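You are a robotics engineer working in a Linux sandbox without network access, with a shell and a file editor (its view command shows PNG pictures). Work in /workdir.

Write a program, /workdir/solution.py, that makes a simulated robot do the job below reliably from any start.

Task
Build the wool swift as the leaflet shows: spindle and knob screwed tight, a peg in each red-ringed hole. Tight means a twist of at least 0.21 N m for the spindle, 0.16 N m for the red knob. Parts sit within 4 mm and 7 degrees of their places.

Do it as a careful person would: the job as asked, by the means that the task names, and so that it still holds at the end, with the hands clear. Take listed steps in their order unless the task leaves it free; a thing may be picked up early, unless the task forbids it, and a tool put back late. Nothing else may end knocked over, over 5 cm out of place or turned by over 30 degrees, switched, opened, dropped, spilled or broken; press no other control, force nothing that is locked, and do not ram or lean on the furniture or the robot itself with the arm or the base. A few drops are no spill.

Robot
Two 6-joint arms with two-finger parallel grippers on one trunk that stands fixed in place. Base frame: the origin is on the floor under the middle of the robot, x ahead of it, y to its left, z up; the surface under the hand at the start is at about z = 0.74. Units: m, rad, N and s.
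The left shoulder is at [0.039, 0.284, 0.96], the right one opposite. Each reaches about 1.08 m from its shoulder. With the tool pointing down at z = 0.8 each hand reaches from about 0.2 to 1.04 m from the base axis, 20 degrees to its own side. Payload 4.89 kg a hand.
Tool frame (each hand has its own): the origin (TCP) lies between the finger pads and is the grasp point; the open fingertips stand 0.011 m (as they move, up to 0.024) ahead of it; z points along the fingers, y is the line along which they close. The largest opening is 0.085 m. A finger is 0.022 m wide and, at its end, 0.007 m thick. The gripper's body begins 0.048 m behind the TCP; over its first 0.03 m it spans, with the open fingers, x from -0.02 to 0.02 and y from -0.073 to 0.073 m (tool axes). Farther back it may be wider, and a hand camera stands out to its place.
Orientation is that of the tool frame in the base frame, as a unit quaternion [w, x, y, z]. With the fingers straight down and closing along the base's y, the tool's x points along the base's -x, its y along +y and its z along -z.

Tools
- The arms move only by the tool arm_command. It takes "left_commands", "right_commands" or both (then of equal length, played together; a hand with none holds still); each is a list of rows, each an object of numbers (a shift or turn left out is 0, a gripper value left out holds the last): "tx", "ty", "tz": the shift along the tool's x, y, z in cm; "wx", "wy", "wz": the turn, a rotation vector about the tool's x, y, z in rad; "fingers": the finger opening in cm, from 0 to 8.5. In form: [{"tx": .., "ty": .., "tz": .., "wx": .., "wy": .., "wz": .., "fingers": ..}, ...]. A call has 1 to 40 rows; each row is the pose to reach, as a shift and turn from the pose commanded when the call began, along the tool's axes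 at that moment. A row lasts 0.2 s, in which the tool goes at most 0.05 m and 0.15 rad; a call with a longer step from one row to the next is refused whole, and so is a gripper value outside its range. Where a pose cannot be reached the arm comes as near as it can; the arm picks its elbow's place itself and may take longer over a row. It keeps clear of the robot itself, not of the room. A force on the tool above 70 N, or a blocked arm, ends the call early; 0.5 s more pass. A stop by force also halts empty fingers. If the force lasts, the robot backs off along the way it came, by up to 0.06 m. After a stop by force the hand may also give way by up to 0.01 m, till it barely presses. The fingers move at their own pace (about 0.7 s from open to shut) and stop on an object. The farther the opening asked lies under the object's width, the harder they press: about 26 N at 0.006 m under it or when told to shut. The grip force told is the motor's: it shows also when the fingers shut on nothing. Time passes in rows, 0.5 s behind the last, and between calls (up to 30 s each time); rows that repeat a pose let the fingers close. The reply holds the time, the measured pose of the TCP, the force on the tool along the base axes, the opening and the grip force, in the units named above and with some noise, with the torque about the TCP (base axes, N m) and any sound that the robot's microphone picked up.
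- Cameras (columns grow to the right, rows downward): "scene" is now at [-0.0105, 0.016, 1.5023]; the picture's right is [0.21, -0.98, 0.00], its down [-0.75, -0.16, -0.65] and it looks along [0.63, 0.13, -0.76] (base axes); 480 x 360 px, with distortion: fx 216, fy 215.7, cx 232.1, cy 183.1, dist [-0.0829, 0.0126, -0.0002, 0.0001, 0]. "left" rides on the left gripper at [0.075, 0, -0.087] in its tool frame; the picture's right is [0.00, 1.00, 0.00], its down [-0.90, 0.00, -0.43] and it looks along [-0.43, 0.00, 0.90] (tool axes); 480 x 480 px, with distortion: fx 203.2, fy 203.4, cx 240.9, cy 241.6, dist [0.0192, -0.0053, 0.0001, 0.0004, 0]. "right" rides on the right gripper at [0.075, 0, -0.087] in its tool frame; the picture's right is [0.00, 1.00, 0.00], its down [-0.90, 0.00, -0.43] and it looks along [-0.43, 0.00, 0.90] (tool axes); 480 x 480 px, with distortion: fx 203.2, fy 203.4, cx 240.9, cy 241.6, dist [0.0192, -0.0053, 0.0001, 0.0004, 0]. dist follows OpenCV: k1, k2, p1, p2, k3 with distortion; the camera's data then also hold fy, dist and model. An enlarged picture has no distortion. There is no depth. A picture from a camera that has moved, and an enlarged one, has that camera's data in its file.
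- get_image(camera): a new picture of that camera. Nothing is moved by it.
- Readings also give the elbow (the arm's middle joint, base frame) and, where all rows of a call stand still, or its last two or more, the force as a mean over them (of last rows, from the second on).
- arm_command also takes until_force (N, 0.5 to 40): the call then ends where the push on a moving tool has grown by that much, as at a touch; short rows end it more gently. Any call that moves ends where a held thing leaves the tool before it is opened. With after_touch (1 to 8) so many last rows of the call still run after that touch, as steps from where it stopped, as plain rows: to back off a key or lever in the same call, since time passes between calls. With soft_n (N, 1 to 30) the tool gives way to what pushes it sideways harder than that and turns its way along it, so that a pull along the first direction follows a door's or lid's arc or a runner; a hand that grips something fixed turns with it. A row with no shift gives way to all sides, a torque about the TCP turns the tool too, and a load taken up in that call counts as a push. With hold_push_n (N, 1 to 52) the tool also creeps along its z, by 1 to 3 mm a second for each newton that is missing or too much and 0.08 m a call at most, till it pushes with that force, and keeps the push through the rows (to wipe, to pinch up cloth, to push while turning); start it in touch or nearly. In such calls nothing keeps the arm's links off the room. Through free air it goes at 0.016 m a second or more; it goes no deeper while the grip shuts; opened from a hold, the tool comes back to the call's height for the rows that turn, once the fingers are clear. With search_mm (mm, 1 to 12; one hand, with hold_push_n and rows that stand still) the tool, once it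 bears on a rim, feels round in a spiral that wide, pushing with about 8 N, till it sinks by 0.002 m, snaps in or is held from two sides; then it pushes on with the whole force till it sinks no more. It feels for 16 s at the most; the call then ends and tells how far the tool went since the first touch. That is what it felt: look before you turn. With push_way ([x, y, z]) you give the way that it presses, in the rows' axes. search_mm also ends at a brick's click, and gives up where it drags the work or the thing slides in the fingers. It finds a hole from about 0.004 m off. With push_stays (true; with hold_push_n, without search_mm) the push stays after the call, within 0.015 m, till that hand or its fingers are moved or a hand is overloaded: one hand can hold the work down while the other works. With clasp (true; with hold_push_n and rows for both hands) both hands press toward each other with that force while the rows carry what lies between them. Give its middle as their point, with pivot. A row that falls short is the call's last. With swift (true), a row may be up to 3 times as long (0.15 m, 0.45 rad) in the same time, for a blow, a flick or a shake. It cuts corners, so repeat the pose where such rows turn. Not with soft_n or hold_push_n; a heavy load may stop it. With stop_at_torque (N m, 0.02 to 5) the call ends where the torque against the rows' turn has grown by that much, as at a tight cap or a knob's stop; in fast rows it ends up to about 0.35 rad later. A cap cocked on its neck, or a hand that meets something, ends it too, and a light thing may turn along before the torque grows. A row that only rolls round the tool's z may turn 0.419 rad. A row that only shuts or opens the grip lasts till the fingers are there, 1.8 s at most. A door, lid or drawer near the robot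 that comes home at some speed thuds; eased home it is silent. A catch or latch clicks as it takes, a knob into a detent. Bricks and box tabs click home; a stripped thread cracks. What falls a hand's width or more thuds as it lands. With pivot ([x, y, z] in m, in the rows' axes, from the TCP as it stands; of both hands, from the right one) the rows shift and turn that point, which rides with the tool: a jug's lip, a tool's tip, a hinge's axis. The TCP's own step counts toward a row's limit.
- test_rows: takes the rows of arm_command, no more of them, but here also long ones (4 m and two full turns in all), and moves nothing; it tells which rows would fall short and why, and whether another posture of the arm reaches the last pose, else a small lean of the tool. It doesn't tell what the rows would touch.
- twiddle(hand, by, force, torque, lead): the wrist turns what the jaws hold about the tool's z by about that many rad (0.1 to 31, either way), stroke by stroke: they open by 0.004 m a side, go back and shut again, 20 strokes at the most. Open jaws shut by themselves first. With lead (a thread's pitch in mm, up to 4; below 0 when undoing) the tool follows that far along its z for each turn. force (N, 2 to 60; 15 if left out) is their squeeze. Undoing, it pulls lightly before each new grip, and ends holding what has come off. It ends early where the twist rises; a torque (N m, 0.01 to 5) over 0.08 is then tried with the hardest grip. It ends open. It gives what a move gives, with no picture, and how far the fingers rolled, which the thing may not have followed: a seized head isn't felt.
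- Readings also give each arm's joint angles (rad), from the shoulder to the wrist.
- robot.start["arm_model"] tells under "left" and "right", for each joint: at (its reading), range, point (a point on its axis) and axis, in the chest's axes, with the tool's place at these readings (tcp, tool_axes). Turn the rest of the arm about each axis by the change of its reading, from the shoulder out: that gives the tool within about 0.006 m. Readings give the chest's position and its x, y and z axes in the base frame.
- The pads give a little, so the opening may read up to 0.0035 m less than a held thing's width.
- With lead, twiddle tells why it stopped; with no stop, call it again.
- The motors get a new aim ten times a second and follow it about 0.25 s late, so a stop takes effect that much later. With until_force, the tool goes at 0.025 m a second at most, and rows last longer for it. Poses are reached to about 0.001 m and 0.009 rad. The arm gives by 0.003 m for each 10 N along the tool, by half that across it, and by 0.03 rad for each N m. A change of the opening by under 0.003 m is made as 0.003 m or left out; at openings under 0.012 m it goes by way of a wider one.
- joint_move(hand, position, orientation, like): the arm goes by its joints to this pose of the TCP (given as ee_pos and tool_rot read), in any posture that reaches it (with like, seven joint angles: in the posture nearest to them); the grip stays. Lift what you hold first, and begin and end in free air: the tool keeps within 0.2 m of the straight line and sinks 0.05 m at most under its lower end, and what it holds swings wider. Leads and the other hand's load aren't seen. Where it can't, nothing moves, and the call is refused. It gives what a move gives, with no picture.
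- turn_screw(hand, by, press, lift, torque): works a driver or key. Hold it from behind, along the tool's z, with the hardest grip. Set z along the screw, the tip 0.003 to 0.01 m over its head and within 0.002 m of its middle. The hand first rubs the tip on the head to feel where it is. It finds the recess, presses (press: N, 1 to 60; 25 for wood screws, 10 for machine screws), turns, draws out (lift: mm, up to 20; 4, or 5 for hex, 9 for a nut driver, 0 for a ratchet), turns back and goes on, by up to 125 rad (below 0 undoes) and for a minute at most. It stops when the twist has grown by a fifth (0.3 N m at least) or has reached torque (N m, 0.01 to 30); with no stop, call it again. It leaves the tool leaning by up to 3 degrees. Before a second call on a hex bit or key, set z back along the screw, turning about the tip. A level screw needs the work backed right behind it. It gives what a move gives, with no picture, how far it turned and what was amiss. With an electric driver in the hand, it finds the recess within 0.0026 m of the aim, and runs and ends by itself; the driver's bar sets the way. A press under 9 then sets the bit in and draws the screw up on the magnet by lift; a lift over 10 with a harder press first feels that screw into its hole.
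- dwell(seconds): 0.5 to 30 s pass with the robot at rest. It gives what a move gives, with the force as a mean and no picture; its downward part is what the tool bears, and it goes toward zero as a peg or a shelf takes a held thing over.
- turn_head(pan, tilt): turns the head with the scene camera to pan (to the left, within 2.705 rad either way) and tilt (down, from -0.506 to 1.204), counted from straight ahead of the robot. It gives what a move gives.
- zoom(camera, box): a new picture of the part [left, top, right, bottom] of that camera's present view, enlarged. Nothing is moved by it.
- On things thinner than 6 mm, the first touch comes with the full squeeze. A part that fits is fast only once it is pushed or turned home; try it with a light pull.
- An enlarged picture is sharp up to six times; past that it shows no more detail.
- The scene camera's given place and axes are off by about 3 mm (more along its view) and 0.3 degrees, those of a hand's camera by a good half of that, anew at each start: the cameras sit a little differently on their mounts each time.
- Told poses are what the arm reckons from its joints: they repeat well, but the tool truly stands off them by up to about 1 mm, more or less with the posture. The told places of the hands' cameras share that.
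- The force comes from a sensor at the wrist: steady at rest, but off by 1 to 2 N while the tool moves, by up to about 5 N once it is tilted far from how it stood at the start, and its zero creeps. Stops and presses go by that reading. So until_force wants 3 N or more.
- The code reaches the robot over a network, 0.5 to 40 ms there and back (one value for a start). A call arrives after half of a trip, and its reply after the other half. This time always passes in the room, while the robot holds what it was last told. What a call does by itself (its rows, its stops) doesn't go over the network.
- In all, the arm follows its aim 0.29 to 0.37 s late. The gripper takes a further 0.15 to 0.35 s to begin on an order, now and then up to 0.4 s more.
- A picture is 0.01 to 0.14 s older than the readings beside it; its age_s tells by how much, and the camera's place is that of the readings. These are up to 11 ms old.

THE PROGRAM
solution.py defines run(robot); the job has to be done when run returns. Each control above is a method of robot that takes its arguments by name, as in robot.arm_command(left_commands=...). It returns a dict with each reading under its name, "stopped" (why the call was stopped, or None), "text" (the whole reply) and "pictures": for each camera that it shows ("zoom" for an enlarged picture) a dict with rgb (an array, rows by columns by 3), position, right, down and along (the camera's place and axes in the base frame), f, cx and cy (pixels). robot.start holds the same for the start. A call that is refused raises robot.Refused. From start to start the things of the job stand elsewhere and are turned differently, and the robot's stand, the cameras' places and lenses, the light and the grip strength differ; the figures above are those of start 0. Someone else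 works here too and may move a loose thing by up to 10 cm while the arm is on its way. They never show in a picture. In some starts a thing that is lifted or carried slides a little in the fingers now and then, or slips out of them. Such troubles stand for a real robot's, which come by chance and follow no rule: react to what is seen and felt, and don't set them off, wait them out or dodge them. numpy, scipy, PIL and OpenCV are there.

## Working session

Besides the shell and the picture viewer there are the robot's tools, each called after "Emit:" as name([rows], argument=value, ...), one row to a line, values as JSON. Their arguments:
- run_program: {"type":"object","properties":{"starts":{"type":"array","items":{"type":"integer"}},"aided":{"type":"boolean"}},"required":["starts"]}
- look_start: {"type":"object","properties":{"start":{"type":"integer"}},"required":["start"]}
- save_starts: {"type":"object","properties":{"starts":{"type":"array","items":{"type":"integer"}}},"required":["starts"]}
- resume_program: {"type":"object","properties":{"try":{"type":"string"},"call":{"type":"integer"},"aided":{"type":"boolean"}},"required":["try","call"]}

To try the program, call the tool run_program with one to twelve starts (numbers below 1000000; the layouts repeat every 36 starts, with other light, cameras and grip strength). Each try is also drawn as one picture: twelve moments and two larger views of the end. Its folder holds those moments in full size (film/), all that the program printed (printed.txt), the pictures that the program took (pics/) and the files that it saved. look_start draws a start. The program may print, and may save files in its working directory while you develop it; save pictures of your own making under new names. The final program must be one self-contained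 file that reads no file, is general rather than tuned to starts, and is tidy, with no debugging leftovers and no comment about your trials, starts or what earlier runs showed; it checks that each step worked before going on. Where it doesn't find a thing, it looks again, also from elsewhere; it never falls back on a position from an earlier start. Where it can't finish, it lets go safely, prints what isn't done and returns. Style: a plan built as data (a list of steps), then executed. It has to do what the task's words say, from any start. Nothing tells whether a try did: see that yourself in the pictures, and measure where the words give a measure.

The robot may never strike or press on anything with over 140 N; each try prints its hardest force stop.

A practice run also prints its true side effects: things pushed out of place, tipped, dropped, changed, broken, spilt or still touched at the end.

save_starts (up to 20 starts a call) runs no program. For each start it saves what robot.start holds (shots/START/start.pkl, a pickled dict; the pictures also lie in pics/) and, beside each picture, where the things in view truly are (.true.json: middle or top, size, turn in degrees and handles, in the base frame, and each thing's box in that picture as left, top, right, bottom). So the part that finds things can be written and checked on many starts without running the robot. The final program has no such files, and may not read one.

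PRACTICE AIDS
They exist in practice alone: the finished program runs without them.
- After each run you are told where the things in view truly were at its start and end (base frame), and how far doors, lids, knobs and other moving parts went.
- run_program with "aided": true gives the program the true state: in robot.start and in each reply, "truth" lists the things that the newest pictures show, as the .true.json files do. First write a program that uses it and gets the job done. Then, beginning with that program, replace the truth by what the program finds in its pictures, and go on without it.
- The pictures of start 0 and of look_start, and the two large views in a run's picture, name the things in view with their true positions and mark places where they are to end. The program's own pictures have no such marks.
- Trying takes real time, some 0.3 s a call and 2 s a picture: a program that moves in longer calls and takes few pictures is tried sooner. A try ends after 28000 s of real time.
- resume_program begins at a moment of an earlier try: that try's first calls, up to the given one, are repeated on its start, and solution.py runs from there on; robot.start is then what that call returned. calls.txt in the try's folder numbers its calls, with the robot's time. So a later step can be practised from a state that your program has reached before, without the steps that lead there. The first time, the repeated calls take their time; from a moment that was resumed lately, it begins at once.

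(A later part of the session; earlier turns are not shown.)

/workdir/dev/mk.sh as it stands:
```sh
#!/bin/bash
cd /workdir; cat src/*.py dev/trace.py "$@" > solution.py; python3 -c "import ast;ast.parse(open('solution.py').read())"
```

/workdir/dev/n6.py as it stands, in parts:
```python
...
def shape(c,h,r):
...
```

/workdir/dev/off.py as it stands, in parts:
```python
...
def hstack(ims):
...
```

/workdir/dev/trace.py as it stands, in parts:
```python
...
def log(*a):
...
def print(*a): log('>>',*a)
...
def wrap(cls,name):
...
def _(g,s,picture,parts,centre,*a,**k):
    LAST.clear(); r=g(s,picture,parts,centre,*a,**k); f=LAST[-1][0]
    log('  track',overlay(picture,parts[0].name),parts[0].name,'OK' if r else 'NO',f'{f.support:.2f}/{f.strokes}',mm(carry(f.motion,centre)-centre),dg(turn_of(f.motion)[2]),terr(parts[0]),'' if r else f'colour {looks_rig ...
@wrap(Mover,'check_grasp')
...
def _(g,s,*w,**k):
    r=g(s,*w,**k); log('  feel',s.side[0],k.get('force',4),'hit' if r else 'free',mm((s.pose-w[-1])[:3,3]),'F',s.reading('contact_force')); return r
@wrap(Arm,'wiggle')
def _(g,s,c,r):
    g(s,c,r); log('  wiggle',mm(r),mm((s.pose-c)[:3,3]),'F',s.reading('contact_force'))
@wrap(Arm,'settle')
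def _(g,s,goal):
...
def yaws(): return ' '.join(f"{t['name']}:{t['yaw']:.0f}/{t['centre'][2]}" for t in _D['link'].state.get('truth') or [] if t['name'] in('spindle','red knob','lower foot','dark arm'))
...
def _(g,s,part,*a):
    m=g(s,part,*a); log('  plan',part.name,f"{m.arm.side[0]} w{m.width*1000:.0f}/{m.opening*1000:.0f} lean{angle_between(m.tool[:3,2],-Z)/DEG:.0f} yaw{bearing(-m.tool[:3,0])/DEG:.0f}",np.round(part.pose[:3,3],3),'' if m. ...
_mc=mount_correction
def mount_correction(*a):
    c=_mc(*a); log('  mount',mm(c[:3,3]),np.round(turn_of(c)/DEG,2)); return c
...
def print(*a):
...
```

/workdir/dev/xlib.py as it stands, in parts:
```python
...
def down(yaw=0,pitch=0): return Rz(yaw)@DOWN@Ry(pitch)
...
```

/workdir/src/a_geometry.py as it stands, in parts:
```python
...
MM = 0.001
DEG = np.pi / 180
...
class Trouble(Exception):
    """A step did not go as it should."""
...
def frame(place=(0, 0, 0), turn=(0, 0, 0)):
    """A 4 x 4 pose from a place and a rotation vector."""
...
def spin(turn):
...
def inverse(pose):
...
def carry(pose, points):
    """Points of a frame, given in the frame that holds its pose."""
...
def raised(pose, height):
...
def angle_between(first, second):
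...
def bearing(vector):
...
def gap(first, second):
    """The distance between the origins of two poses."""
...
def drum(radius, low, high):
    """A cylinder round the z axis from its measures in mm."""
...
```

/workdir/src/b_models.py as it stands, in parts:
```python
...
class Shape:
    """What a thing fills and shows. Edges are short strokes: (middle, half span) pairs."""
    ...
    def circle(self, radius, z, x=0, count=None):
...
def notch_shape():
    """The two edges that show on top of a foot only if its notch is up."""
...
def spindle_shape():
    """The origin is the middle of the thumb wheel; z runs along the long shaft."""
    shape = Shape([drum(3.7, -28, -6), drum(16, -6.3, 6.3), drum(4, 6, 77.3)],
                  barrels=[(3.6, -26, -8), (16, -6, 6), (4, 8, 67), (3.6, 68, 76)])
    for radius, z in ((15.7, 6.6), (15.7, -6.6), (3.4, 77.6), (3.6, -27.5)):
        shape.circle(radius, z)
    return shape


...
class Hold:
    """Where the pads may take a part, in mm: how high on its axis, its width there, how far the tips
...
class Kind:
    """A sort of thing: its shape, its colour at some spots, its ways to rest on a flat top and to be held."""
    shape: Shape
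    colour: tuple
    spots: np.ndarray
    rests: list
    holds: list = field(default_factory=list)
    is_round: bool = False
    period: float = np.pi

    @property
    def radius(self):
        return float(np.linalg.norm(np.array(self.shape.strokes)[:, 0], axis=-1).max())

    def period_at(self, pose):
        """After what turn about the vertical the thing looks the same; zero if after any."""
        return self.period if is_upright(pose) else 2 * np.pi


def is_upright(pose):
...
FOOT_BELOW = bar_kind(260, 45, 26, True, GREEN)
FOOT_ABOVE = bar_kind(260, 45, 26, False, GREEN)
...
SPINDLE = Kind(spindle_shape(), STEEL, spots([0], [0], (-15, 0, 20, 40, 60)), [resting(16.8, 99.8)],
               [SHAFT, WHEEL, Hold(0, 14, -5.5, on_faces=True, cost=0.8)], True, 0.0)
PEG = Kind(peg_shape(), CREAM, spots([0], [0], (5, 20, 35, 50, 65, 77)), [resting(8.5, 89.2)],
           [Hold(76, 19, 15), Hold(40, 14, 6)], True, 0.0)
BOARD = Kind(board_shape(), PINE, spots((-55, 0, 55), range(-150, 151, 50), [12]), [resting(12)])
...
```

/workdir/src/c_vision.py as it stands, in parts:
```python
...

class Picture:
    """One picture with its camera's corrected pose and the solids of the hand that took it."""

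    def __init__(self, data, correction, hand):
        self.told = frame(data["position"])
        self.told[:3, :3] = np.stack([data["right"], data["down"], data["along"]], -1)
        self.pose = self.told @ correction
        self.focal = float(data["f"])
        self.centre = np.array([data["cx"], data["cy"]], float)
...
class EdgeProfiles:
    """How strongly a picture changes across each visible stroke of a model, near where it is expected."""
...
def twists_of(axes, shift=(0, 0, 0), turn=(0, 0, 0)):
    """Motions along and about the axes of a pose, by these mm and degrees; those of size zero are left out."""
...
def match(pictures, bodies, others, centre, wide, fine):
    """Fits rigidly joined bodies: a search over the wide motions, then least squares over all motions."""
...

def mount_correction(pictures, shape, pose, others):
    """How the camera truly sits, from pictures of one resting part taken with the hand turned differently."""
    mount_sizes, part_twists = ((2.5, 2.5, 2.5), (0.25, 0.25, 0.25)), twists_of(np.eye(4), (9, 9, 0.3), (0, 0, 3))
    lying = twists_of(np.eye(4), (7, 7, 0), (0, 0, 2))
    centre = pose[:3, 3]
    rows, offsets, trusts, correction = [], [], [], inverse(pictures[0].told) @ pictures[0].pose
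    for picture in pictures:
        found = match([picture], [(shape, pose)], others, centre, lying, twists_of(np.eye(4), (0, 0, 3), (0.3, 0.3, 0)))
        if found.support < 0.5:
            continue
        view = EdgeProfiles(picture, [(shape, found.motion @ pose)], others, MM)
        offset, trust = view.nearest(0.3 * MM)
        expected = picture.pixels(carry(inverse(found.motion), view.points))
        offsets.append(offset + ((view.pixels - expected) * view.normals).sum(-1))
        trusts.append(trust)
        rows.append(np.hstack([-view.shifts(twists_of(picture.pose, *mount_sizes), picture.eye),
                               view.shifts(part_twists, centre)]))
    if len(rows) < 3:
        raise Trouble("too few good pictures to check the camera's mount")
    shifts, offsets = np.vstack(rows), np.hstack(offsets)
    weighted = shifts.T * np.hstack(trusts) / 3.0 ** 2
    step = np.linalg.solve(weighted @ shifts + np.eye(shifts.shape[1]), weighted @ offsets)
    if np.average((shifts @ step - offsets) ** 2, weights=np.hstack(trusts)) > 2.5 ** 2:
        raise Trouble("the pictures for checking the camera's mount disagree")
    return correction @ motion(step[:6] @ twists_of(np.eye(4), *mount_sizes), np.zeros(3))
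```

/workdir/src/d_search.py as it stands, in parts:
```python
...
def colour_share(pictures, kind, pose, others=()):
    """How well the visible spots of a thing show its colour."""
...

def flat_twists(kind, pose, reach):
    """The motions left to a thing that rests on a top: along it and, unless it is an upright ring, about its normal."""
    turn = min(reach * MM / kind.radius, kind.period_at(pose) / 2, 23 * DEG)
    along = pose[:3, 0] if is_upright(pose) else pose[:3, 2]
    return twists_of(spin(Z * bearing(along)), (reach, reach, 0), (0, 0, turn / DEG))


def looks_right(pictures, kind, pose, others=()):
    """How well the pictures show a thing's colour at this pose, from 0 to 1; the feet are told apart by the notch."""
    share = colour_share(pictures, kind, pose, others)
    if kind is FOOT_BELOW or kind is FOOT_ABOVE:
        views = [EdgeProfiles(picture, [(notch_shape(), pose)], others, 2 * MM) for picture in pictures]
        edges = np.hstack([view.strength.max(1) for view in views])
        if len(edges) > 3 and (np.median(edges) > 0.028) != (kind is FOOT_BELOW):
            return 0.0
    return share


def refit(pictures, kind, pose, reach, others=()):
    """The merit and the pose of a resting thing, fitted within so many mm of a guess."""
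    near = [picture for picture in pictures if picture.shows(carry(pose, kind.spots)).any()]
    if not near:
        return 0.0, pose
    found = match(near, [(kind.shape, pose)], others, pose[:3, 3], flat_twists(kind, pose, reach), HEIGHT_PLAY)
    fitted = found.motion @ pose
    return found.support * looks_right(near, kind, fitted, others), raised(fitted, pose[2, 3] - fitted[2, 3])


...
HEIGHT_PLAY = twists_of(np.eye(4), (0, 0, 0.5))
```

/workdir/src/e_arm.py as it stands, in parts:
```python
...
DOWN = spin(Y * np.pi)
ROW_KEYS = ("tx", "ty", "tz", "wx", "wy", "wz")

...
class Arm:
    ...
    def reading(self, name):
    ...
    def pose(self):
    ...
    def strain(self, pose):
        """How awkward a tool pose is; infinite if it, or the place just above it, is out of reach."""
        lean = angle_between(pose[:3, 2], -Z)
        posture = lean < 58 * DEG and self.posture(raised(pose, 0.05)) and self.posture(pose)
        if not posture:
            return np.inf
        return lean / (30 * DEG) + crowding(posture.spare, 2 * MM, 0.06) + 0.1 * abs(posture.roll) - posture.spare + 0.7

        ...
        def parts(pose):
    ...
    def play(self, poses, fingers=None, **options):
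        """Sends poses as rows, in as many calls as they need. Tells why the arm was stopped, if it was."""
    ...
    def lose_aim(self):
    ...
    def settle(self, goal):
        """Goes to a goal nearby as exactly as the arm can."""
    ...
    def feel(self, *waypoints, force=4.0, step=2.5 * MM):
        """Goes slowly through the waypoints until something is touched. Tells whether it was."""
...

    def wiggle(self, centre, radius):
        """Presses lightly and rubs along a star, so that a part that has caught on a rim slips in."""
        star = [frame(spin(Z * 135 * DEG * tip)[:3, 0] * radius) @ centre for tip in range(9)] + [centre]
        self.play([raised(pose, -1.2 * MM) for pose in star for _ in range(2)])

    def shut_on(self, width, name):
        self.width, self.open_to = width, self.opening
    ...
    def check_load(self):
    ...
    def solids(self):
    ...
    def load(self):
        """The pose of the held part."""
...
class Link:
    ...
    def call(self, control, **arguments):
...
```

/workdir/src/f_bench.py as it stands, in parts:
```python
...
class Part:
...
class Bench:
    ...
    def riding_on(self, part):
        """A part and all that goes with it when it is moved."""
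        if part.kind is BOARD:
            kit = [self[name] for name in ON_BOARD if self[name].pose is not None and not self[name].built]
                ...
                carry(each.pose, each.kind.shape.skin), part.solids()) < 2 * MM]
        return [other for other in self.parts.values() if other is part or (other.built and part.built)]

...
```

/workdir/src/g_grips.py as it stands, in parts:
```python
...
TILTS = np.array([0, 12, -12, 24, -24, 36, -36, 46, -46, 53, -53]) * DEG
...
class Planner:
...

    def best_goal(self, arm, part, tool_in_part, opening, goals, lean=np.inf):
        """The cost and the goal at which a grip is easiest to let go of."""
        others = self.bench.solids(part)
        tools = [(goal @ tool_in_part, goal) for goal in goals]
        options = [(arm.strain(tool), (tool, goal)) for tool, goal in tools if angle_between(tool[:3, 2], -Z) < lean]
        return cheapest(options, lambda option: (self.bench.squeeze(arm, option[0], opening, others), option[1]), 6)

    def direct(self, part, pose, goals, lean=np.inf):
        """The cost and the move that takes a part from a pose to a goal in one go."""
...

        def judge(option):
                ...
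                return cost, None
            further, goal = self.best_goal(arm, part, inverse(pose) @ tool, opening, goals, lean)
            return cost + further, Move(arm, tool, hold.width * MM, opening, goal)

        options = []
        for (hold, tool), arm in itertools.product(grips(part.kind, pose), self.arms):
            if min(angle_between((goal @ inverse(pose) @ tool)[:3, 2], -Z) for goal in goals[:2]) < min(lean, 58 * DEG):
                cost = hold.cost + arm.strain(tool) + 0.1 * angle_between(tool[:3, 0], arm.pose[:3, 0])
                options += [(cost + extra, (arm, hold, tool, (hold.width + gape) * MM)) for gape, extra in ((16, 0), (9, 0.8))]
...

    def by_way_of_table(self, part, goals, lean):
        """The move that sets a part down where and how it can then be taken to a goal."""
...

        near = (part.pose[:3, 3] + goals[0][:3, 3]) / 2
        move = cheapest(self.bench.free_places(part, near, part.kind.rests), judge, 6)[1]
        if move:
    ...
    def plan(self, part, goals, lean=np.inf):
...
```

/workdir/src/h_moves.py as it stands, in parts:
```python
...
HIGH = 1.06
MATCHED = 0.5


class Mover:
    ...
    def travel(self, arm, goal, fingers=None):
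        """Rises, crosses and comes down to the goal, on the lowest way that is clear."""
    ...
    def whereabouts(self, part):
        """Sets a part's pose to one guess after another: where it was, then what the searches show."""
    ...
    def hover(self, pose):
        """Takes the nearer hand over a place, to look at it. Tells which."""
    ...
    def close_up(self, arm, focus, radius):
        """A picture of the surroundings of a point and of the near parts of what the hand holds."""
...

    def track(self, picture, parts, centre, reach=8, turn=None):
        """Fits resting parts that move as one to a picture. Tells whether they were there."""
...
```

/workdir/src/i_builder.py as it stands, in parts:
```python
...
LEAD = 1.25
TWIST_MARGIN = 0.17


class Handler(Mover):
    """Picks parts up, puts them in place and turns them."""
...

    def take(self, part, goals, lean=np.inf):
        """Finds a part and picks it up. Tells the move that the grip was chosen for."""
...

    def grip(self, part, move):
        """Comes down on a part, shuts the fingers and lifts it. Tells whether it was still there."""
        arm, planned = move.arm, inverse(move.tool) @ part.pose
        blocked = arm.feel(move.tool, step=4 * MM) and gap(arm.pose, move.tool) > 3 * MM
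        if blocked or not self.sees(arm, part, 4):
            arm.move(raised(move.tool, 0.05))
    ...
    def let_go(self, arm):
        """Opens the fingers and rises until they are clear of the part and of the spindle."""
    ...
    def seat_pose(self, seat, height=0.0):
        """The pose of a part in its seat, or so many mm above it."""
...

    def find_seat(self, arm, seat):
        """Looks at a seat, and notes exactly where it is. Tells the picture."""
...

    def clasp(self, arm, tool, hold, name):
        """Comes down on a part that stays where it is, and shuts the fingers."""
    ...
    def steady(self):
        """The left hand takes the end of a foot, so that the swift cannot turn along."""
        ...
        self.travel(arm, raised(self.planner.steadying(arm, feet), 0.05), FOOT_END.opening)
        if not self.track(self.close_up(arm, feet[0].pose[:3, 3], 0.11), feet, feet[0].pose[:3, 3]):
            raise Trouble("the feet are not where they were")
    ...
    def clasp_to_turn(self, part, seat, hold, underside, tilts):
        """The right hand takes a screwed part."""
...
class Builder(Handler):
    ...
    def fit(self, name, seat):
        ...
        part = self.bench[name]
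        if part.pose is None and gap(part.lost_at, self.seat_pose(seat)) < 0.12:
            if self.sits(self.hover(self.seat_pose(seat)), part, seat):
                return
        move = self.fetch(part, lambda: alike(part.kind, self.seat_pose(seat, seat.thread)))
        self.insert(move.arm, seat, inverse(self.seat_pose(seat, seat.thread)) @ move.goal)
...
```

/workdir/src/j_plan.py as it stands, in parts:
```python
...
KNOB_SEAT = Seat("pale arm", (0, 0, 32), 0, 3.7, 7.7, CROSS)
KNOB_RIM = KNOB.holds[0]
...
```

```bash
cd /workdir && python3 - <<'E'
def edit(p,*pairs):
    s=open(p).read()
    for a,b in pairs:
        assert s.count(a)>=1,(p,a)
        s=s.replace(a,b)
    open(p,'w').write(s)
edit('src/b_models.py',
('''    shape = Shape([drum(3.7, -28, -6), drum(16, -6.3, 6.3), drum(4, 6, 77.3)],
                  barrels=[(3.6, -26, -8), (16, -6, 6), (4, 8, 67), (3.6, 68, 76)])
    for radius, z in ((15.7, 6.6), (15.7, -6.6), (3.4, 77.6), (3.6, -27.5)):
        shape.circle(radius, z)
''','''    shape = Shape([drum(3.7, -27.4, -6), drum(16, -6, 6), drum(15, -7, 7), drum(4, 6, 77)],
                  barrels=[(3.6, -26, -8), (16, -6, 6), (4, 8, 67), (3.6, 68, 76)])
    for radius, z in ((16, 6), (16, -6), (15, 7), (15, -7), (3, 78), (3.6, -27.5)):
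        shape.circle(radius, z, count=32 if radius > 10 else 16)
'''),
('''    is_round: bool = False
    period: float = np.pi

    @property
    def radius''','''    is_round: bool = False
    period: float = np.pi
    has_tip: bool = False

    @property
    def radius'''),
("on_faces=True, cost=0.8)], True, 0.0)","on_faces=True, cost=0.8)], True, 0.0, True)"),
("Hold(40, 14, 6)], True, 0.0)","Hold(40, 14, 6)], True, 0.0, True)"))
edit('src/c_vision.py',
('''def mount_correction(''','''def best_of(matches):
    """The best of some matches, taken in the order of their likelihood; a good one ends the choice."""
    best = None
    for found in matches:
        if best is None or found.support > best.support + 0.08:
            best = found
        if best.support > WELL_MATCHED:
            break
    return best


def mount_correction('''),
('''class Picture:''','''MATCHED, WELL_MATCHED = 0.55, 0.78


class Picture:'''),
("if found.support < 0.5:","if found.support < MATCHED:"))
edit('src/d_search.py',
('''def flat_twists(kind, pose, reach):
    """The motions left to a thing that rests on a top: along it and, unless it is an upright ring, about its normal."""
    turn = min(reach * MM / kind.radius, kind.period_at(pose) / 2, 23 * DEG)
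    along = pose[:3, 0] if is_upright(pose) else pose[:3, 2]
    return twists_of(spin(Z * bearing(along)), (reach, reach, 0), (0, 0, turn / DEG))


def looks_right(pictures, kind, pose, others=()):
    """How well the pictures show a thing's colour at this pose, from 0 to 1; the feet are told apart by the notch."""
    share = colour_share(pictures, kind, pose, others)
    if kind is FOOT_BELOW or kind is FOOT_ABOVE:
        views = [EdgeProfiles(picture, [(notch_shape(), pose)], others, 2 * MM) for picture in pictures]
        edges = np.hstack([view.strength.max(1) for view in views])
        if len(edges) > 3 and (np.median(edges) > 0.028) != (kind is FOOT_BELOW):
            return 0.0
    return share
''','''def flat_twists(kind, pose, reach, turn=None):
    """The motions left to a thing that rests on a top: along it and, unless it is an upright ring, about its normal."""
    turn = turn or min(reach * MM / kind.radius, kind.period_at(pose) / 2, 23 * DEG) / DEG
    along = pose[:3, 0] if is_upright(pose) else pose[:3, 2]
    return twists_of(spin(Z * bearing(along)), (reach, reach, 0), (0, 0, turn))


def notch_agrees(pictures, kind, pose, others=()):
    """The two feet look the same but for the notch, which shows on top of the lower one."""
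    if kind is not FOOT_BELOW and kind is not FOOT_ABOVE:
        return True
    views = [EdgeProfiles(picture, [(notch_shape(), pose)], others, 2 * MM) for picture in pictures]
    edges = np.hstack([view.strength.max(1) for view in views])
    return len(edges) <= 3 or (np.median(edges) > 0.028) == (kind is FOOT_BELOW)
'''),
('''    return found.support * looks_right(near, kind, fitted, others), raised(fitted, pose[2, 3] - fitted[2, 3])''',
'''    merit = found.support * colour_share(near, kind, fitted, others) * notch_agrees(near, kind, fitted, others)
    return merit, raised(fitted, pose[2, 3] - fitted[2, 3])'''))
edit('src/e_arm.py',
('''    def wiggle(self, centre, radius):
        """Presses lightly and rubs along a star, so that a part that has caught on a rim slips in."""
        star = [frame(spin(Z * 135 * DEG * tip)[:3, 0] * radius) @ centre for tip in range(9)] + [centre]
        self.play([raised(pose, -1.2 * MM) for pose in star for _ in range(2)])

''',''))
edit('src/f_bench.py',
("        return [other for other in self.parts.values() if other is part or (other.built and part.built)]",
 "        return [other for other in self.parts.values() if other.built] if part.built else [part]"))
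edit('src/g_grips.py',
("goals, lean=np.inf)","goals)"),("goals, lean)","goals)"),
('''        options = [(arm.strain(tool), (tool, goal)) for tool, goal in tools if angle_between(tool[:3, 2], -Z) < lean]''',
 '''        options = [(arm.strain(tool), (tool, goal)) for tool, goal in tools]'''),
('''            if min(angle_between((goal @ inverse(pose) @ tool)[:3, 2], -Z) for goal in goals[:2]) < min(lean, 58 * DEG):
''','''            hides_tip = part.kind.has_tip and tool[:3, 0] @ pose[:3, 2] > 0.3
            lean = min(angle_between((goal @ inverse(pose) @ tool)[:3, 2], -Z) for goal in goals[:2])
            if lean < MOST_LEAN and not hides_tip:
'''),
('''        move = self.direct(part, part.pose, goals)[1] or self.by_way_of_table(part, goals)
        if move is None:
            raise Trouble(f"no grip reaches the {part.name}")
        return move
''','''        """The next move that brings a part toward a goal, or None."""
        return self.direct(part, part.pose, goals)[1] or self.by_way_of_table(part, goals)
'''))
edit('src/e_arm.py',("lean < 58 * DEG and","lean < MOST_LEAN and"),('ROW_KEYS = ','MOST_LEAN = 58 * DEG\nROW_KEYS = '))
s=open('src/h_moves.py').read()
s=s.replace("MATCHED = 0.5\n","")
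s=s[:s.index("    def track(")]+'''    def track(self, picture, parts, centre, spans=((8,),), cover=(), enough=MATCHED):
        """Fits resting parts that move as one to a picture, within one span of mm and degrees after another.
        Tells whether they were there. Glare may hide the colour of a part whose edges fit well."""
        first = parts[0]
        bodies, others = [(part.kind.shape, part.pose) for part in parts], [*self.bench.solids(*parts), *cover]
        found = best_of(match([picture], bodies, others, centre, flat_twists(first.kind, first.pose, *span), HEIGHT_PLAY)
                        for span in spans)
        moved = raised(found.motion, centre[2] - carry(found.motion, centre)[2])
        look = ([picture], first.kind, moved @ first.pose, others)
        is_it = first.built or (notch_agrees(*look) and (found.support > WELL_MATCHED or colour_share(*look) > 0.3))
        if found.support < enough or not is_it:
            return False
        self.bench.shift(first, moved)
        return True

    def sees(self, arm, part, reach=8):
        """Looks at a resting part, and notes exactly where it is if it is there."""
        middle = carry(part.pose, part.kind.spots).mean(0)
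        picture = self.close_up(arm, middle, min(part.kind.radius, 0.09) + 2 * reach * MM)
        return self.track(picture, [part], part.pose[:3, 3], ((reach,), (2 * reach,)))

    def check_grasp(self, arm, picture):
        """Notes how the held part sits in the fingers, as it may have slid."""
        arm.check_load()
        part, pads = arm.held, carry(arm.pose, Z * 15 * MM)
        found = best_of(match([picture], [(part.kind.shape, arm.load)], self.bench.solids(part), pads,
                              twists_of(arm.pose, shift, turn), twists_of(arm.pose, (0, 0, 0.3), (0.3, 0, 0.3)))
                        for shift, turn in (((2, 2, 0), (0, 1.5, 0)), ((8, 3, 8), (0, 12, 0))))
        if found.support < 0.45:
            raise Trouble(f"the {part.name} is not seen in the fingers")
        arm.grasp = inverse(arm.pose) @ found.motion @ arm.load
        part.pose = arm.load
'''
open('src/h_moves.py','w').write(s)
s=open('src/i_builder.py').read()
a,b=s.index("    def take("),s.index("    def grip(")
s=s[:a]+'''    def take(self, part, goals):
        """Finds a part and picks it up. Tells the move that the grip was chosen for."""
        for _ in self.whereabouts(part):
            move = self.planner.plan(part, goals())
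            if move is None:
                continue
            self.travel(move.arm, raised(move.tool, 0.05), move.opening)
            move = self.sees(move.arm, part) and self.planner.plan(part, goals())
            if move and self.grip(part, move):
                return move
        raise Trouble(f"the {part.name} was not found where a hand can take it")

'''+s[b:]
s=s.replace('''        arm, planned = move.arm, inverse(move.tool) @ part.pose
''','''        arm, planned = move.arm, inverse(move.tool) @ part.pose
        self.travel(arm, raised(move.tool, 0.03), move.opening)
''')
s=s.replace("goals, lean=np.inf)","goals)").replace("goals, lean)","goals)")
a,b=s.index("    def find_seat("),s.index("    def clasp(")
s=s[:a]+'''    def find_seat(self, arm, seat, cover=()):
        """Looks at a seat that some solids may cover, and notes exactly where it is. Tells the picture."""
        marks = [self.bench[name] for name in (seat.on, *seat.marks)]
        centre = marks[0].pose[:3, 3]
        picture = self.close_up(arm, np.r_[self.seat_pose(seat)[:2, 3], centre[2]], 0.065)
        if arm.held:
            self.check_grasp(arm, picture)
        if not self.track(picture, marks, centre, ((4, 2), (4, 20), (12, 12)), cover):
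            raise Trouble(f"the {seat.on} is not where it was")
        return picture

    def insert(self, arm, seat, turn):
        """Lowers the held part into its seat, looking again if it does not go in."""
        def tool(height):
            return self.seat_pose(seat, seat.thread + height) @ turn @ inverse(arm.grasp)

        self.travel(arm, tool(seat.depth + 14))
        for _ in range(3):
            self.find_seat(arm, seat)
            if gap(arm.pose, tool(seat.depth + 14)) > 6 * MM:
                self.travel(arm, tool(seat.depth + 14))
                self.find_seat(arm, seat)
            arm.settle(tool(seat.depth + 5))
            if self.lower(arm, tool(0), min(2.5, seat.depth / 2) * MM):
                return
            arm.move(tool(seat.depth + 14), step=0.005)
        raise Trouble(f"the {arm.held.name} does not go in")

    @staticmethod
    def lower(arm, goal, slack):
        """Lowers the hand to a goal. Where its part catches on a rim, it lifts a little and tries just beside.
        Tells whether it got down."""
        way, beside, caught_at, untried = [], np.zeros(3), np.inf, []
        while True:
            arm.feel(*way, frame(beside - Z * 3 * MM) @ goal, step=2 * MM)
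            arm.check_load()
            height = arm.pose[2, 3] - goal[2, 3]
            if height < slack:
                return True
            if height < caught_at - 1.5 * MM:
                caught_at, untried = height, list(beside + PECKS)
            if not untried:
                return False
            beside = untried.pop(0)
            way = [frame(beside + Z * (caught_at + 2 * MM)) @ goal] * 2

    def sits(self, arm, part, seat):
        """Looks whether a part is in its seat, and counts it as built if so."""
        seated = Part(part.name, part.kind, self.seat_pose(seat, seat.thread))
        picture = self.find_seat(arm, seat, seated.solids())
        goal = seated.pose = self.seat_pose(seat, seat.thread)
        if self.track(picture, [seated], goal[:3, 3], ((4,),)) and gap(seated.pose, goal) < 2.5 * MM:
            part.pose, part.built = goal, True
        return part.built

'''+s[b:]
s=s.replace('''TWIST_MARGIN = 0.17
''','''TWIST_MARGIN = 0.17
PECKS = np.array([spin(Z * angle * DEG)[:3, 0] * radius * MM
                  for radius, angles in ((1.2, (0, 120, 240, 60, 180, 300)), (2.2, range(30, 1100, 108))) for angle in angles])
''')
s=s.replace('''        if not self.track(self.close_up(arm, feet[0].pose[:3, 3], 0.11), feet, feet[0].pose[:3, 3]):''','''        if not self.track(self.close_up(arm, feet[0].pose[:3, 3], 0.11), feet, feet[0].pose[:3, 3], enough=0.4):''')
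s=s.replace('''        if part.pose is None and gap(part.lost_at, self.seat_pose(seat)) < 0.12:
            if self.sits(self.hover(self.seat_pose(seat)), part, seat):
                return
''','''        if part.lost_at is not None and self.sits(self.hover(self.seat_pose(seat)), part, seat):
            return
''')
open('src/i_builder.py','w').write(s)
s=open('dev/trace.py').read()
a,b=s.index("@wrap(Arm,'wiggle')"),s.index("@wrap(Arm,'settle')")
s=s[:a]+s[b:]
s=s.replace("f=LAST[-1][0]\n","f=best_of(e[0] for e in LAST)\n").replace("looks_right([picture]","colour_share([picture]")
s=s.replace("m=g(s,part,*a); log(","m=g(s,part,*a)\n    if m is None: log('  plan NONE',part.name,np.round(part.pose[:3,3],3)); return m\n    log(")
s=s.replace("'F',s.reading('contact_force')); return r","'F',np.round(s.reading('contact_force')).astype(int)); return r")
open('dev/trace.py','w').write(s)
E
python3 -c "
exec(open('dev/off.py').read()); print((PECKS*1000).round(1)[:,:2].tolist())"; cat dev/fake.py; sed -n 1,30p dev/m15.py
```

```text
[[1.2, 0.0], [-0.6, 1.0], [-0.6, -1.0], [0.6, 1.0], [-1.2, 0.0], [0.6, -1.0], [1.9, 1.1], [-1.6, 1.5], [-0.9, -2.0], [2.2, -0.2], [-0.5, 2.2], [-1.9, -1.1], [1.6, -1.5], [0.9, 2.0], [-2.2, 0.2], [0.5, -2.2]]
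from off import *
class FakeLink:
    def __init__(s,n): s.state=pickle.load(open(f'/workdir/shots/{n}/start.pkl','rb'))
def arms_of(n):
    l=FakeLink(n); return [Arm(l,x) for x in('left','right')]
NAMES={'parts board':'parts board','lower foot':'lower foot','upper foot':'upper foot','dark arm':'dark arm','pale arm':'pale arm','spindle':'spindle','spacer':'wooden spacer','bearing ring':'bearing ring','collar':'brass collar','knob':'red knob'}
def desc(m):
    t=m.tool; 
    return f"{m.arm.side[0]} w{m.width*1000:.0f}/{m.opening*1000:.0f} lean{angle_between(t[:3,2],-Z)/DEG:.0f}"+('' if m.is_last else f' VIA {np.round(m.goal[:2,3],2)}')
from fake import *
from scipy.optimize import minimize
def offs(P,shape,pose,others):
    v=EdgeProfiles(P,[(shape,pose)],others,1.5*MM); o,t=v.nearest(0.6*MM); return v,o,t
for name,shots in (('spacer',(4,5,7)),('bearing ring',(8,9,13))):
  for n in shots:
    P=shot('023',n); part=P.bench[name]; T=[t for t in P.d['truth'] if name in t['name']][0]
    pose=frame(np.array(T['centre'])+(0.001,0,0)); 
    if name=='bearing ring': pose[2,3]=0.7685 if n<13 else 0.8065
    R,H=(18.75,22) if name=='spacer' else (20.75,9)
    f=match([P],[(part.kind.shape,pose)],[],pose[:3,3],twists_of(np.eye(4),(4,4,0)),twists_of(np.eye(4),(0,0,3)))
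    print(name,n,T['size'],T['centre'],mm((f.motion@pose)[:3,3]),f.support)
    p=f.motion@pose
    ang=np.linspace(0,2*np.pi,72,endpoint=False); rs=np.arange(2,24,0.1)
    pts=np.array([[(r*np.cos(a),r*np.sin(a),H/2) for a in ang] for r in rs])*MM
    c=P.colours(P.pixels(carry(p,pts))); g=np.linalg.norm(np.gradient(c,axis=0),axis=-1).mean(1)*10
    print('  ',[f'{rs[i]:.1f}:{g[i]:.2f}' for i in range(3,len(rs)-3) if g[i]==g[i-3:i+4].max() and g[i]>0.05])
ims=[]
for n in (5,9,12,16):
    P=shot('023',n); ims.append(u8(P.rgb))
save('/tmp/a.png',hstack(ims))
```

```bash
cd /workdir && python3 - <<'E'
p='src/g_grips.py'; s=open(p).read()
a='''        near = (part.pose[:3, 3] + goals[0][:3, 3]) / 2
'''
s=s.replace(a,'''        if self.direct(part, part.pose, [part.pose])[1] is None:
            return None
'''+a)
open(p,'w').write(s)
E
ls shots | tr '\n' ' '; grep -l "choose_site" dev/*.py; cat dev/m2.py dev/m3.py | head -40
```

```text
0 1 10 11 12 13 14 15 16 17 18 19 2 3 4 5 6 7 8 9 dev/m10.py
import sys,glob; sys.path.insert(0,'dev')
from vis import *
fs=sorted(glob.glob('runs/004_start0/pics/*zoom.png'))
ims=[]
for f in fs[:4]:
    d=load(f); d['rgb']=(255*(d['rgb']/255)**0.6).astype(np.uint8)
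    ims.append(rect(d,[0.501,0.2008,0.9299+0.04],[1,0,0],[0,0,-1],0.08,0.07,0.0003))
d=load(fs[4]); d['rgb']=(255*(d['rgb']/255)**0.6).astype(np.uint8)
ims.append(rect(d,[0.5,0.2,0.9299+0.07],[1,0,0],[0,0,-1],0.12,0.1,0.0004))
fs=sorted(glob.glob('runs/004_start0/pics/*left.png'))
sm=[cv2.resize(load(f)['rgb'],(240,240),interpolation=cv2.INTER_AREA) for f in fs[1:5]]
save('dev/a.png',stack([hstack(ims[:3]),hstack(ims[3:]+[stack([hstack(sm[:2]),hstack(sm[2:])])])]))
import sys,glob; sys.path.insert(0,'dev')
from vis import *
ims=[]
for s in range(20):
    d=load(f'shots/{s}/pics/000_scene.png')
    im=rect(d,[0.7,0.2,0.74],[0,-1,0],[-1,0,0],0.9,0.6,0.005,0)
    for x in (0.2,0.3,0.4,1.0,1.1): cv2.line(im,(0,int((1.3-x)/0.005)),(400,int((1.3-x)/0.005)),(255,0,0),1)
    for y in (-0.5,-0.4,0,0.8): cv2.line(im,(int((1.1-y)/0.005),0),(int((1.1-y)/0.005),300),(255,0,0),1)
    ims.append(im)
save('dev/a.png',stack([hstack(ims[i:i+5]) for i in range(0,20,5)]))
```

```bash
cd /workdir && cat dev/m10.py dev/m11.py
```

```text
from fake import *
for s in map(int,sys.argv[1:]):
    pics=survey(s); T={t['name']:t for t in truth(s)}
    b=Bench(); t0=time.time(); miss=b.read_survey(pics); t1=time.time()
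    err={n:np.linalg.norm(((carry(b[n].pose,Z*0.025) if n=='spindle' else b[n].pose[:3,3])-T[m]['centre'])[:2])*1000 for n,m in NAMES.items() if m in T and b[n].pose is not None}
    L,R=arms_of(s); site=b.choose_site(L,R); t2=time.time()
    lf=b['leaflet'].pose
    print(s,'miss',miss,'worst',max(err,key=err.get),round(max(err.values())),'leaflet',None if lf is None else (np.round(lf[:2,3],2),round(bearing(lf[:3,0])/DEG)),'front',round(b.front,3),'site',np.round(site[:2,3],2),round(bearing(site[:3,0])/DEG),f'{t1-t0:.0f}s {t2-t1:.1f}s')
    pickle.dump(({n:p.pose for n,p in b.parts.items()},b.front,site),open(f'/tmp/b{s}.pkl','wb'))
from fake import *
for s in map(int,sys.argv[1:]):
    poses,front,site=pickle.load(open(f'/tmp/b{s}.pkl','rb'))
    b=Bench(); b.front=front
    for n,p in poses.items(): b[n].pose=p
    arms=arms_of(s); P=Planner(b,arms); o=[]
    seats=[('lower foot',(0,0,0),0),('upper foot',(0,0,0),90),('spindle',(0,0,27.5),0),('spacer',(0,0,38),0),('bearing ring',(0,0,53.5),0),('dark arm',(0,0,67),45),('pale arm',(0,0,67),135),('collar',(0,0,80.5),0),('knob',(0,0,97.5),0)]+[(f'peg {i+1}',(150*np.cos(a),150*np.sin(a),76),0) for i,a in enumerate(np.array([45,225,135,315])*DEG)]
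    t0=time.time(); slow=0
    for n,pl,yaw in seats:
        part=b[n]; goal=site@frame(np.array(pl)*MM,Z*yaw*DEG); d=[]
        for k in range(3):
            t1=time.time()
            try: m=P.plan(part,alike(part.kind,goal))
            except Trouble as e: d.append('FAIL'); part.pose=goal; break
            slow=max(slow,time.time()-t1)
            d.append(desc(m)); part.pose=m.goal
            if m.is_last: break
        if n=='spindle': part.pose=raised(part.pose,-0.0075)
        o.append(n[:3]+' '+' > '.join(d))
    print(s,' | '.join(o),f'{time.time()-t0:.0f}s max {slow:.0f}')
```

```bash
cd /workdir/dev && (python3 m10.py 1 2 3 4 5 6 > /tmp/a.txt & python3 m10.py 8 10 12 14 16 17 > /tmp/b.txt; wait; cat /tmp/a.txt /tmp/b.txt); (python3 m11.py 1 2 3 4 5 6 > /tmp/a.txt & python3 m11.py 8 10 12 14 16 17 > /tmp/b.txt; wait; cat /tmp/a.txt /tmp/b.txt | sed 's/| spa[^|]*| bea[^|]*//; s/| col.*peg [^|]*lean[0-9]*//; s/ lean0//g')
```

```text
1 miss [] worst spindle 4 leaflet (array([ 0.97, -0.05]), -1) front 0.36 site [0.5  0.13] 135 15s 0.6s
2 miss [] worst upper foot 2 leaflet (array([ 0.96, -0.23]), -3) front 0.357 site [0.51 0.11] 45 14s 0.1s
3 miss [] worst lower foot 3 leaflet (array([ 0.97, -0.1 ]), 0) front 0.309 site [0.49 0.11] 45 15s 0.2s
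4 miss [] worst spindle 5 leaflet (array([ 0.97, -0.11]), 0) front 0.306 site [0.43 0.13] 45 14s 5.0s
5 miss [] worst lower foot 4 leaflet (array([ 1.01, -0.09]), -2) front 0.357 site [0.51 0.11] 45 14s 0.1s
6 miss [] worst spindle 4 leaflet (array([ 0.95, -0.05]), -1) front 0.354 site [0.51 0.09] 120 14s 0.3s
8 miss [] worst lower foot 3 leaflet (array([ 0.88, -0.2 ]), 6) front 0.285 site [0.44 0.13] 120 15s 0.9s
10 miss [] worst dark arm 3 leaflet (array([ 1.01, -0.06]), 0) front 0.354 site [0.49 0.11] 45 14s 0.3s
12 miss [] worst spindle 6 leaflet (array([ 1.06, -0.  ]), -5) front 0.405 site [0.52 0.15] 45 14s 4.5s
14 miss [] worst lower foot 5 leaflet (array([ 0.91, -0.09]), 2) front 0.285 site [0.42 0.15] 45 14s 1.2s
16 miss [] worst pale arm 3 leaflet (array([ 0.97, -0.12]), 0) front 0.306 site [0.47 0.17] 30 15s 1.6s
17 miss [] worst pale arm 5 leaflet (array([ 0.85, -0.14]), -3) front 0.309 site [0.43 0.17] 45 14s 5.7s
1 low l w45/61 | upp l w45/61 | spi l w8/24 lean46 | dar l w36/52 | pal l w36/52  6s max 1
2 low l w45/61 | upp l w45/61 | spi r w32/48 VIA [0.66 0.  ] > l w8/24 lean46 | dar l w36/52 | pal l w36/52  12s max 5
3 low l w45/61 | upp l w45/61 | spi l w8/24 lean46 | dar l w36/52 | pal l w36/52  6s max 1
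4 low l w45/61 | upp l w45/61 | spi l w8/24 lean53 | dar l w36/52 | pal l w36/52  7s max 1
5 low l w45/61 | upp l w45/61 | spi r w8/24 lean46 | dar l w36/52 | pal l w36/52  6s max 1
6 low l w45/61 | upp l w45/61 | spi r w32/48 lean12 VIA [0.71 0.05] > l w8/24 lean46 | dar l w36/52 | pal l w36/52  14s max 7
8 low l w45/61 | upp l w45/61 | spi r w14/30 lean15 VIA [ 0.45 -0.05] > l w8/24 lean53 | dar l w36/52 | pal l w36/52  18s max 11
10 low l w45/61 | upp l w45/61 | spi r w32/48 VIA [ 0.66 -0.05] > l w8/24 lean46 | dar l w36/52 | pal l w36/52  13s max 6
12 low l w45/61 | upp l w45/61 | spi l w8/24 lean46 | dar l w36/52 | pal l w36/52  7s max 1
14 low l w45/61 | upp l w45/61 | spi l w8/24 lean53 | dar l w36/52 | pal l w36/52  7s max 1
16 low l w45/61 | upp l w45/61 | spi r w8/24 lean12 VIA [0.71 0.05] > l w8/24 lean53 | dar l w36/52 | pal l w36/52  13s max 7
17 low l w45/61 | upp l w45/61 | spi r w8/24 lean46 | dar l w36/52 | pal l w36/52  6s max 1
```

```bash
cd /workdir && python3 -c "
import pickle; print(pickle.load(open('shots/4/start.pkl','rb'))['left_ee_pos'])" && cat > dev/strip.py <<'E'

_run2=run
def run(robot):
    _run2(robot)
    if np.linalg.norm(np.array(robot.start['left_ee_pos'])-MARK)>1e-3: return
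    b=_D['b']; log('STRIP TEST',yaws())
    try:
        b.steady(); b.clasp_to_turn(b.bench['knob'],KNOB_SEAT,KNOB_RIM,-12.5,TILTS[:1])
        for tq in (0.5,0.8,1.2,2.0):
            r=b.link.call('twiddle',hand='right',by=3.0,force=60,torque=tq,lead=LEAD); b.right.lose_aim()
            b.close_up(b.right,b.bench['knob'].pose[:3,3],0.1); log('STRIP',tq,yaws())
        b.let_go(b.right); b.let_go(b.left)
    except Trouble as t: log('STRIP trouble',t)
E
python3 -c "
import pickle; print('MARK=np.array(',list(map(float,pickle.load(open('shots/4/start.pkl','rb'))['left_ee_pos'])),')')" >> dev/strip.py; dev/mk.sh dev/strip.py
```

```text
[0.5337, 0.1724, 1.075]
```

Emit:
run_program(starts=[4,5,6,7], aided=true)

```text
start 4: the program ran to its end; ended at 1237 s after 384 calls; force stops 0; side effects: none; picture: runs/031_start4/film.png
truly, at the start (base frame, m): lower foot middle [0.877, 0.241, 0.753], turned 4.0 degrees; upper foot middle [0.79, 0.098, 0.753], turned -180.0 degrees; wooden spacer middle [0.605, -0.204, 0.775], turned -96.0 degrees; bearing ring middle [0.581, -0.139, 0.768], turned -96.0 degrees; dark arm middle [0.804, 0.368, 0.749], turned -12.0 degrees; pale arm middle [0.755, 0.572, 0.749], turned -16.0 degrees; brass collar middle [0.525, -0.196, 0.768], turned -96.0 degrees; peg middle [0.79, -0.161, 0.798], turned -96.0 degrees; peg middle [0.784, -0.22, 0.798], turned -96.0 degrees; peg middle [0.736, -0.155, 0.798], turned -96.0 degrees; peg middle [0.73, -0.215, 0.798], turned -96.0 degrees; spindle middle [0.552, 0.122, 0.753], turned 122.0 degrees; red knob middle [0.669, -0.214, 0.776], turned -96.0 degrees; parts board middle [0.653, -0.177, 0.752], turned -96.0 degrees
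truly, at the end (base frame, m): lower foot middle [0.424, 0.134, 0.753], turned 43.0 degrees; upper foot middle [0.424, 0.134, 0.753], turned 133.0 degrees; wooden spacer middle [0.424, 0.133, 0.791], turned -76.0 degrees; bearing ring middle [0.424, 0.133, 0.806], turned -101.0 degrees; dark arm middle [0.424, 0.134, 0.82], turned -94.0 degrees; pale arm middle [0.424, 0.134, 0.82], turned -5.0 degrees; brass collar middle [0.424, 0.134, 0.833], turned -48.0 degrees; peg middle [0.574, 0.121, 0.863], turned -81.0 degrees; peg middle [0.275, 0.147, 0.863], turned -65.0 degrees; peg middle [0.413, -0.016, 0.863], turned -80.0 degrees; peg middle [0.436, 0.283, 0.863], turned -50.0 degrees; spindle middle [0.424, 0.134, 0.798], turned 161.0 degrees; red knob middle [0.424, 0.134, 0.852], turned -76.0 degrees; parts board middle [0.653, -0.177, 0.752], turned -96.0 degrees
0 troubles; [362 1122s] >> Done: move the hands clear. (wall 1259 cpu 44)

start 5: the program ran to its end; ended at 1049 s after 329 calls; force stops 0; side effects: none; picture: runs/031_start5/film.png
truly, at the start (base frame, m): lower foot middle [0.776, 0.185, 0.753], turned 79.0 degrees; upper foot middle [0.71, -0.039, 0.753], turned 157.0 degrees; wooden spacer middle [0.778, -0.26, 0.775], turned -92.0 degrees; bearing ring middle [0.75, -0.197, 0.768], turned -92.0 degrees; dark arm middle [0.821, 0.414, 0.749], turned 6.0 degrees; pale arm middle [0.807, 0.643, 0.749], turned -156.0 degrees; brass collar middle [0.698, -0.257, 0.768], turned -92.0 degrees; peg middle [0.96, -0.204, 0.798], turned -92.0 degrees; peg middle [0.958, -0.264, 0.798], turned -92.0 degrees; peg middle [0.905, -0.202, 0.798], turned -92.0 degrees; peg middle [0.903, -0.262, 0.798], turned -92.0 degrees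; spindle middle [0.564, -0.202, 0.752], turned -130.0 degrees; red knob middle [0.843, -0.265, 0.776], turned -92.0 degrees; parts board middle [0.824, -0.23, 0.752], turned -92.0 degrees
truly, at the end (base frame, m): lower foot middle [0.513, 0.112, 0.753], turned 44.0 degrees; upper foot middle [0.514, 0.112, 0.753], turned 134.0 degrees; wooden spacer middle [0.513, 0.112, 0.791], turned -84.0 degrees; bearing ring middle [0.514, 0.112, 0.806], turned -77.0 degrees; dark arm middle [0.513, 0.112, 0.82], turned -90.0 degrees; pale arm middle [0.513, 0.112, 0.82], turned 180.0 degrees; brass collar middle [0.513, 0.112, 0.833], turned -60.0 degrees; peg middle [0.663, 0.111, 0.864], turned -76.0 degrees; peg middle [0.363, 0.112, 0.863], turned -60.0 degrees; peg middle [0.514, -0.038, 0.863], turned -76.0 degrees; peg middle [0.513, 0.262, 0.863], turned -46.0 degrees; spindle middle [0.513, 0.112, 0.798], turned -131.0 degrees; red knob middle [0.513, 0.112, 0.852], turned -86.0 degrees
0 troubles; [329 1049s] >> Done: move the hands clear. (wall 1166 cpu 39)

start 6: the program ran to its end; ended at 1309 s after 491 calls; force stops 0; side effects: none; picture: runs/031_start6/film.png
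truly, at the start (base frame, m): lower foot middle [0.868, 0.255, 0.753], turned 106.0 degrees; upper foot middle [0.657, 0.075, 0.753], turned 119.0 degrees; wooden spacer middle [0.715, -0.187, 0.775], turned -95.0 degrees; bearing ring middle [0.69, -0.123, 0.768], turned -95.0 degrees; dark arm middle [0.84, 0.489, 0.749], turned -2.0 degrees; pale arm middle [0.829, 0.622, 0.749], turned 5.0 degrees; brass collar middle [0.635, -0.181, 0.768], turned -95.0 degrees; peg middle [0.899, -0.14, 0.798], turned -95.0 degrees; peg middle [0.894, -0.2, 0.798], turned -95.0 degrees; peg middle [0.844, -0.135, 0.798], turned -95.0 degrees; peg middle [0.84, -0.195, 0.798], turned -95.0 degrees; spindle middle [0.89, 0.026, 0.753], turned 53.0 degrees; red knob middle [0.779, -0.195, 0.776], turned -95.0 degrees; parts board middle [0.762, -0.159, 0.752], turned -95.0 degrees
truly, at the end (base frame, m): lower foot middle [0.504, 0.093, 0.753], turned 120.0 degrees; upper foot middle [0.504, 0.093, 0.753], turned -150.0 degrees; wooden spacer middle [0.504, 0.093, 0.791], turned -83.0 degrees; bearing ring middle [0.504, 0.093, 0.806], turned -81.0 degrees; dark arm middle [0.504, 0.092, 0.82], turned -15.0 degrees; pale arm middle [0.504, 0.093, 0.82], turned 75.0 degrees; brass collar middle [0.504, 0.093, 0.833], turned -60.0 degrees; peg middle [0.542, 0.238, 0.863], turned -59.0 degrees; peg middle [0.465, -0.052, 0.863], turned -75.0 degrees; peg middle [0.649, 0.054, 0.863], turned -75.0 degrees; peg middle [0.359, 0.131, 0.863], turned -43.0 degrees; spindle middle [0.504, 0.093, 0.798], turned 131.0 degrees; red knob middle [0.504, 0.093, 0.852], turned -84.0 degrees; sieve plate middle [0.66, -0.83, 0.752], turned -90.0 degrees; lavender basket middle [0.72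, -0.745, 0.775], turned -90.0 degrees
1 troubles; [491 1309s] >> Done: move the hands clear. (wall 1501 cpu 55)

start 7: the program ran to its end; ended at 1210 s after 402 calls; force stops 0; side effects: none; picture: runs/031_start7/film.png
truly, at the start (base frame, m): lower foot middle [0.814, 0.373, 0.753], turned 3.0 degrees; upper foot middle [0.643, 0.097, 0.753], turned -72.0 degrees; wooden spacer middle [0.734, -0.194, 0.775], turned -99.0 degrees; bearing ring middle [0.713, -0.129, 0.768], turned -99.0 degrees; dark arm middle [0.758, 0.466, 0.749], turned -2.0 degrees; pale arm middle [0.892, 0.582, 0.749], turned 0.0 degrees; brass collar middle [0.655, -0.182, 0.768], turned -99.0 degrees; peg middle [0.921, -0.161, 0.798], turned -99.0 degrees; peg middle [0.912, -0.22, 0.798], turned -99.0 degrees; peg middle [0.867, -0.152, 0.798], turned -99.0 degrees; peg middle [0.857, -0.212, 0.798], turned -99.0 degrees; spindle middle [0.884, 0.163, 0.753], turned 37.0 degrees; red knob middle [0.797, -0.207, 0.776], turned -99.0 degrees; parts board middle [0.783, -0.17, 0.752], turned -99.0 degrees
truly, at the end (base frame, m): lower foot middle [0.545, 0.097, 0.753], turned -60.0 degrees; upper foot middle [0.544, 0.097, 0.753], turned 30.0 degrees; wooden spacer middle [0.544, 0.097, 0.791], turned -85.0 degrees; bearing ring middle [0.544, 0.098, 0.806], turned -82.0 degrees; dark arm middle [0.545, 0.098, 0.82], turned -16.0 degrees; pale arm middle [0.545, 0.097, 0.82], turned -106.0 degrees; brass collar middle [0.545, 0.097, 0.833], turned -60.0 degrees; peg middle [0.503, -0.047, 0.863], turned -91.0 degrees; peg middle [0.586, 0.242, 0.863], turned -76.0 degrees; peg middle [0.4, 0.139, 0.863], turned -61.0 degrees; peg middle [0.689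, 0.057, 0.863], turned -75.0 degrees; spindle middle [0.545, 0.097, 0.798], turned 107.0 degrees; red knob middle [0.545, 0.097, 0.852], turned -90.0 degrees
0 troubles; [402 1210s] >> Done: move the hands clear. (wall 1375 cpu 70)
```

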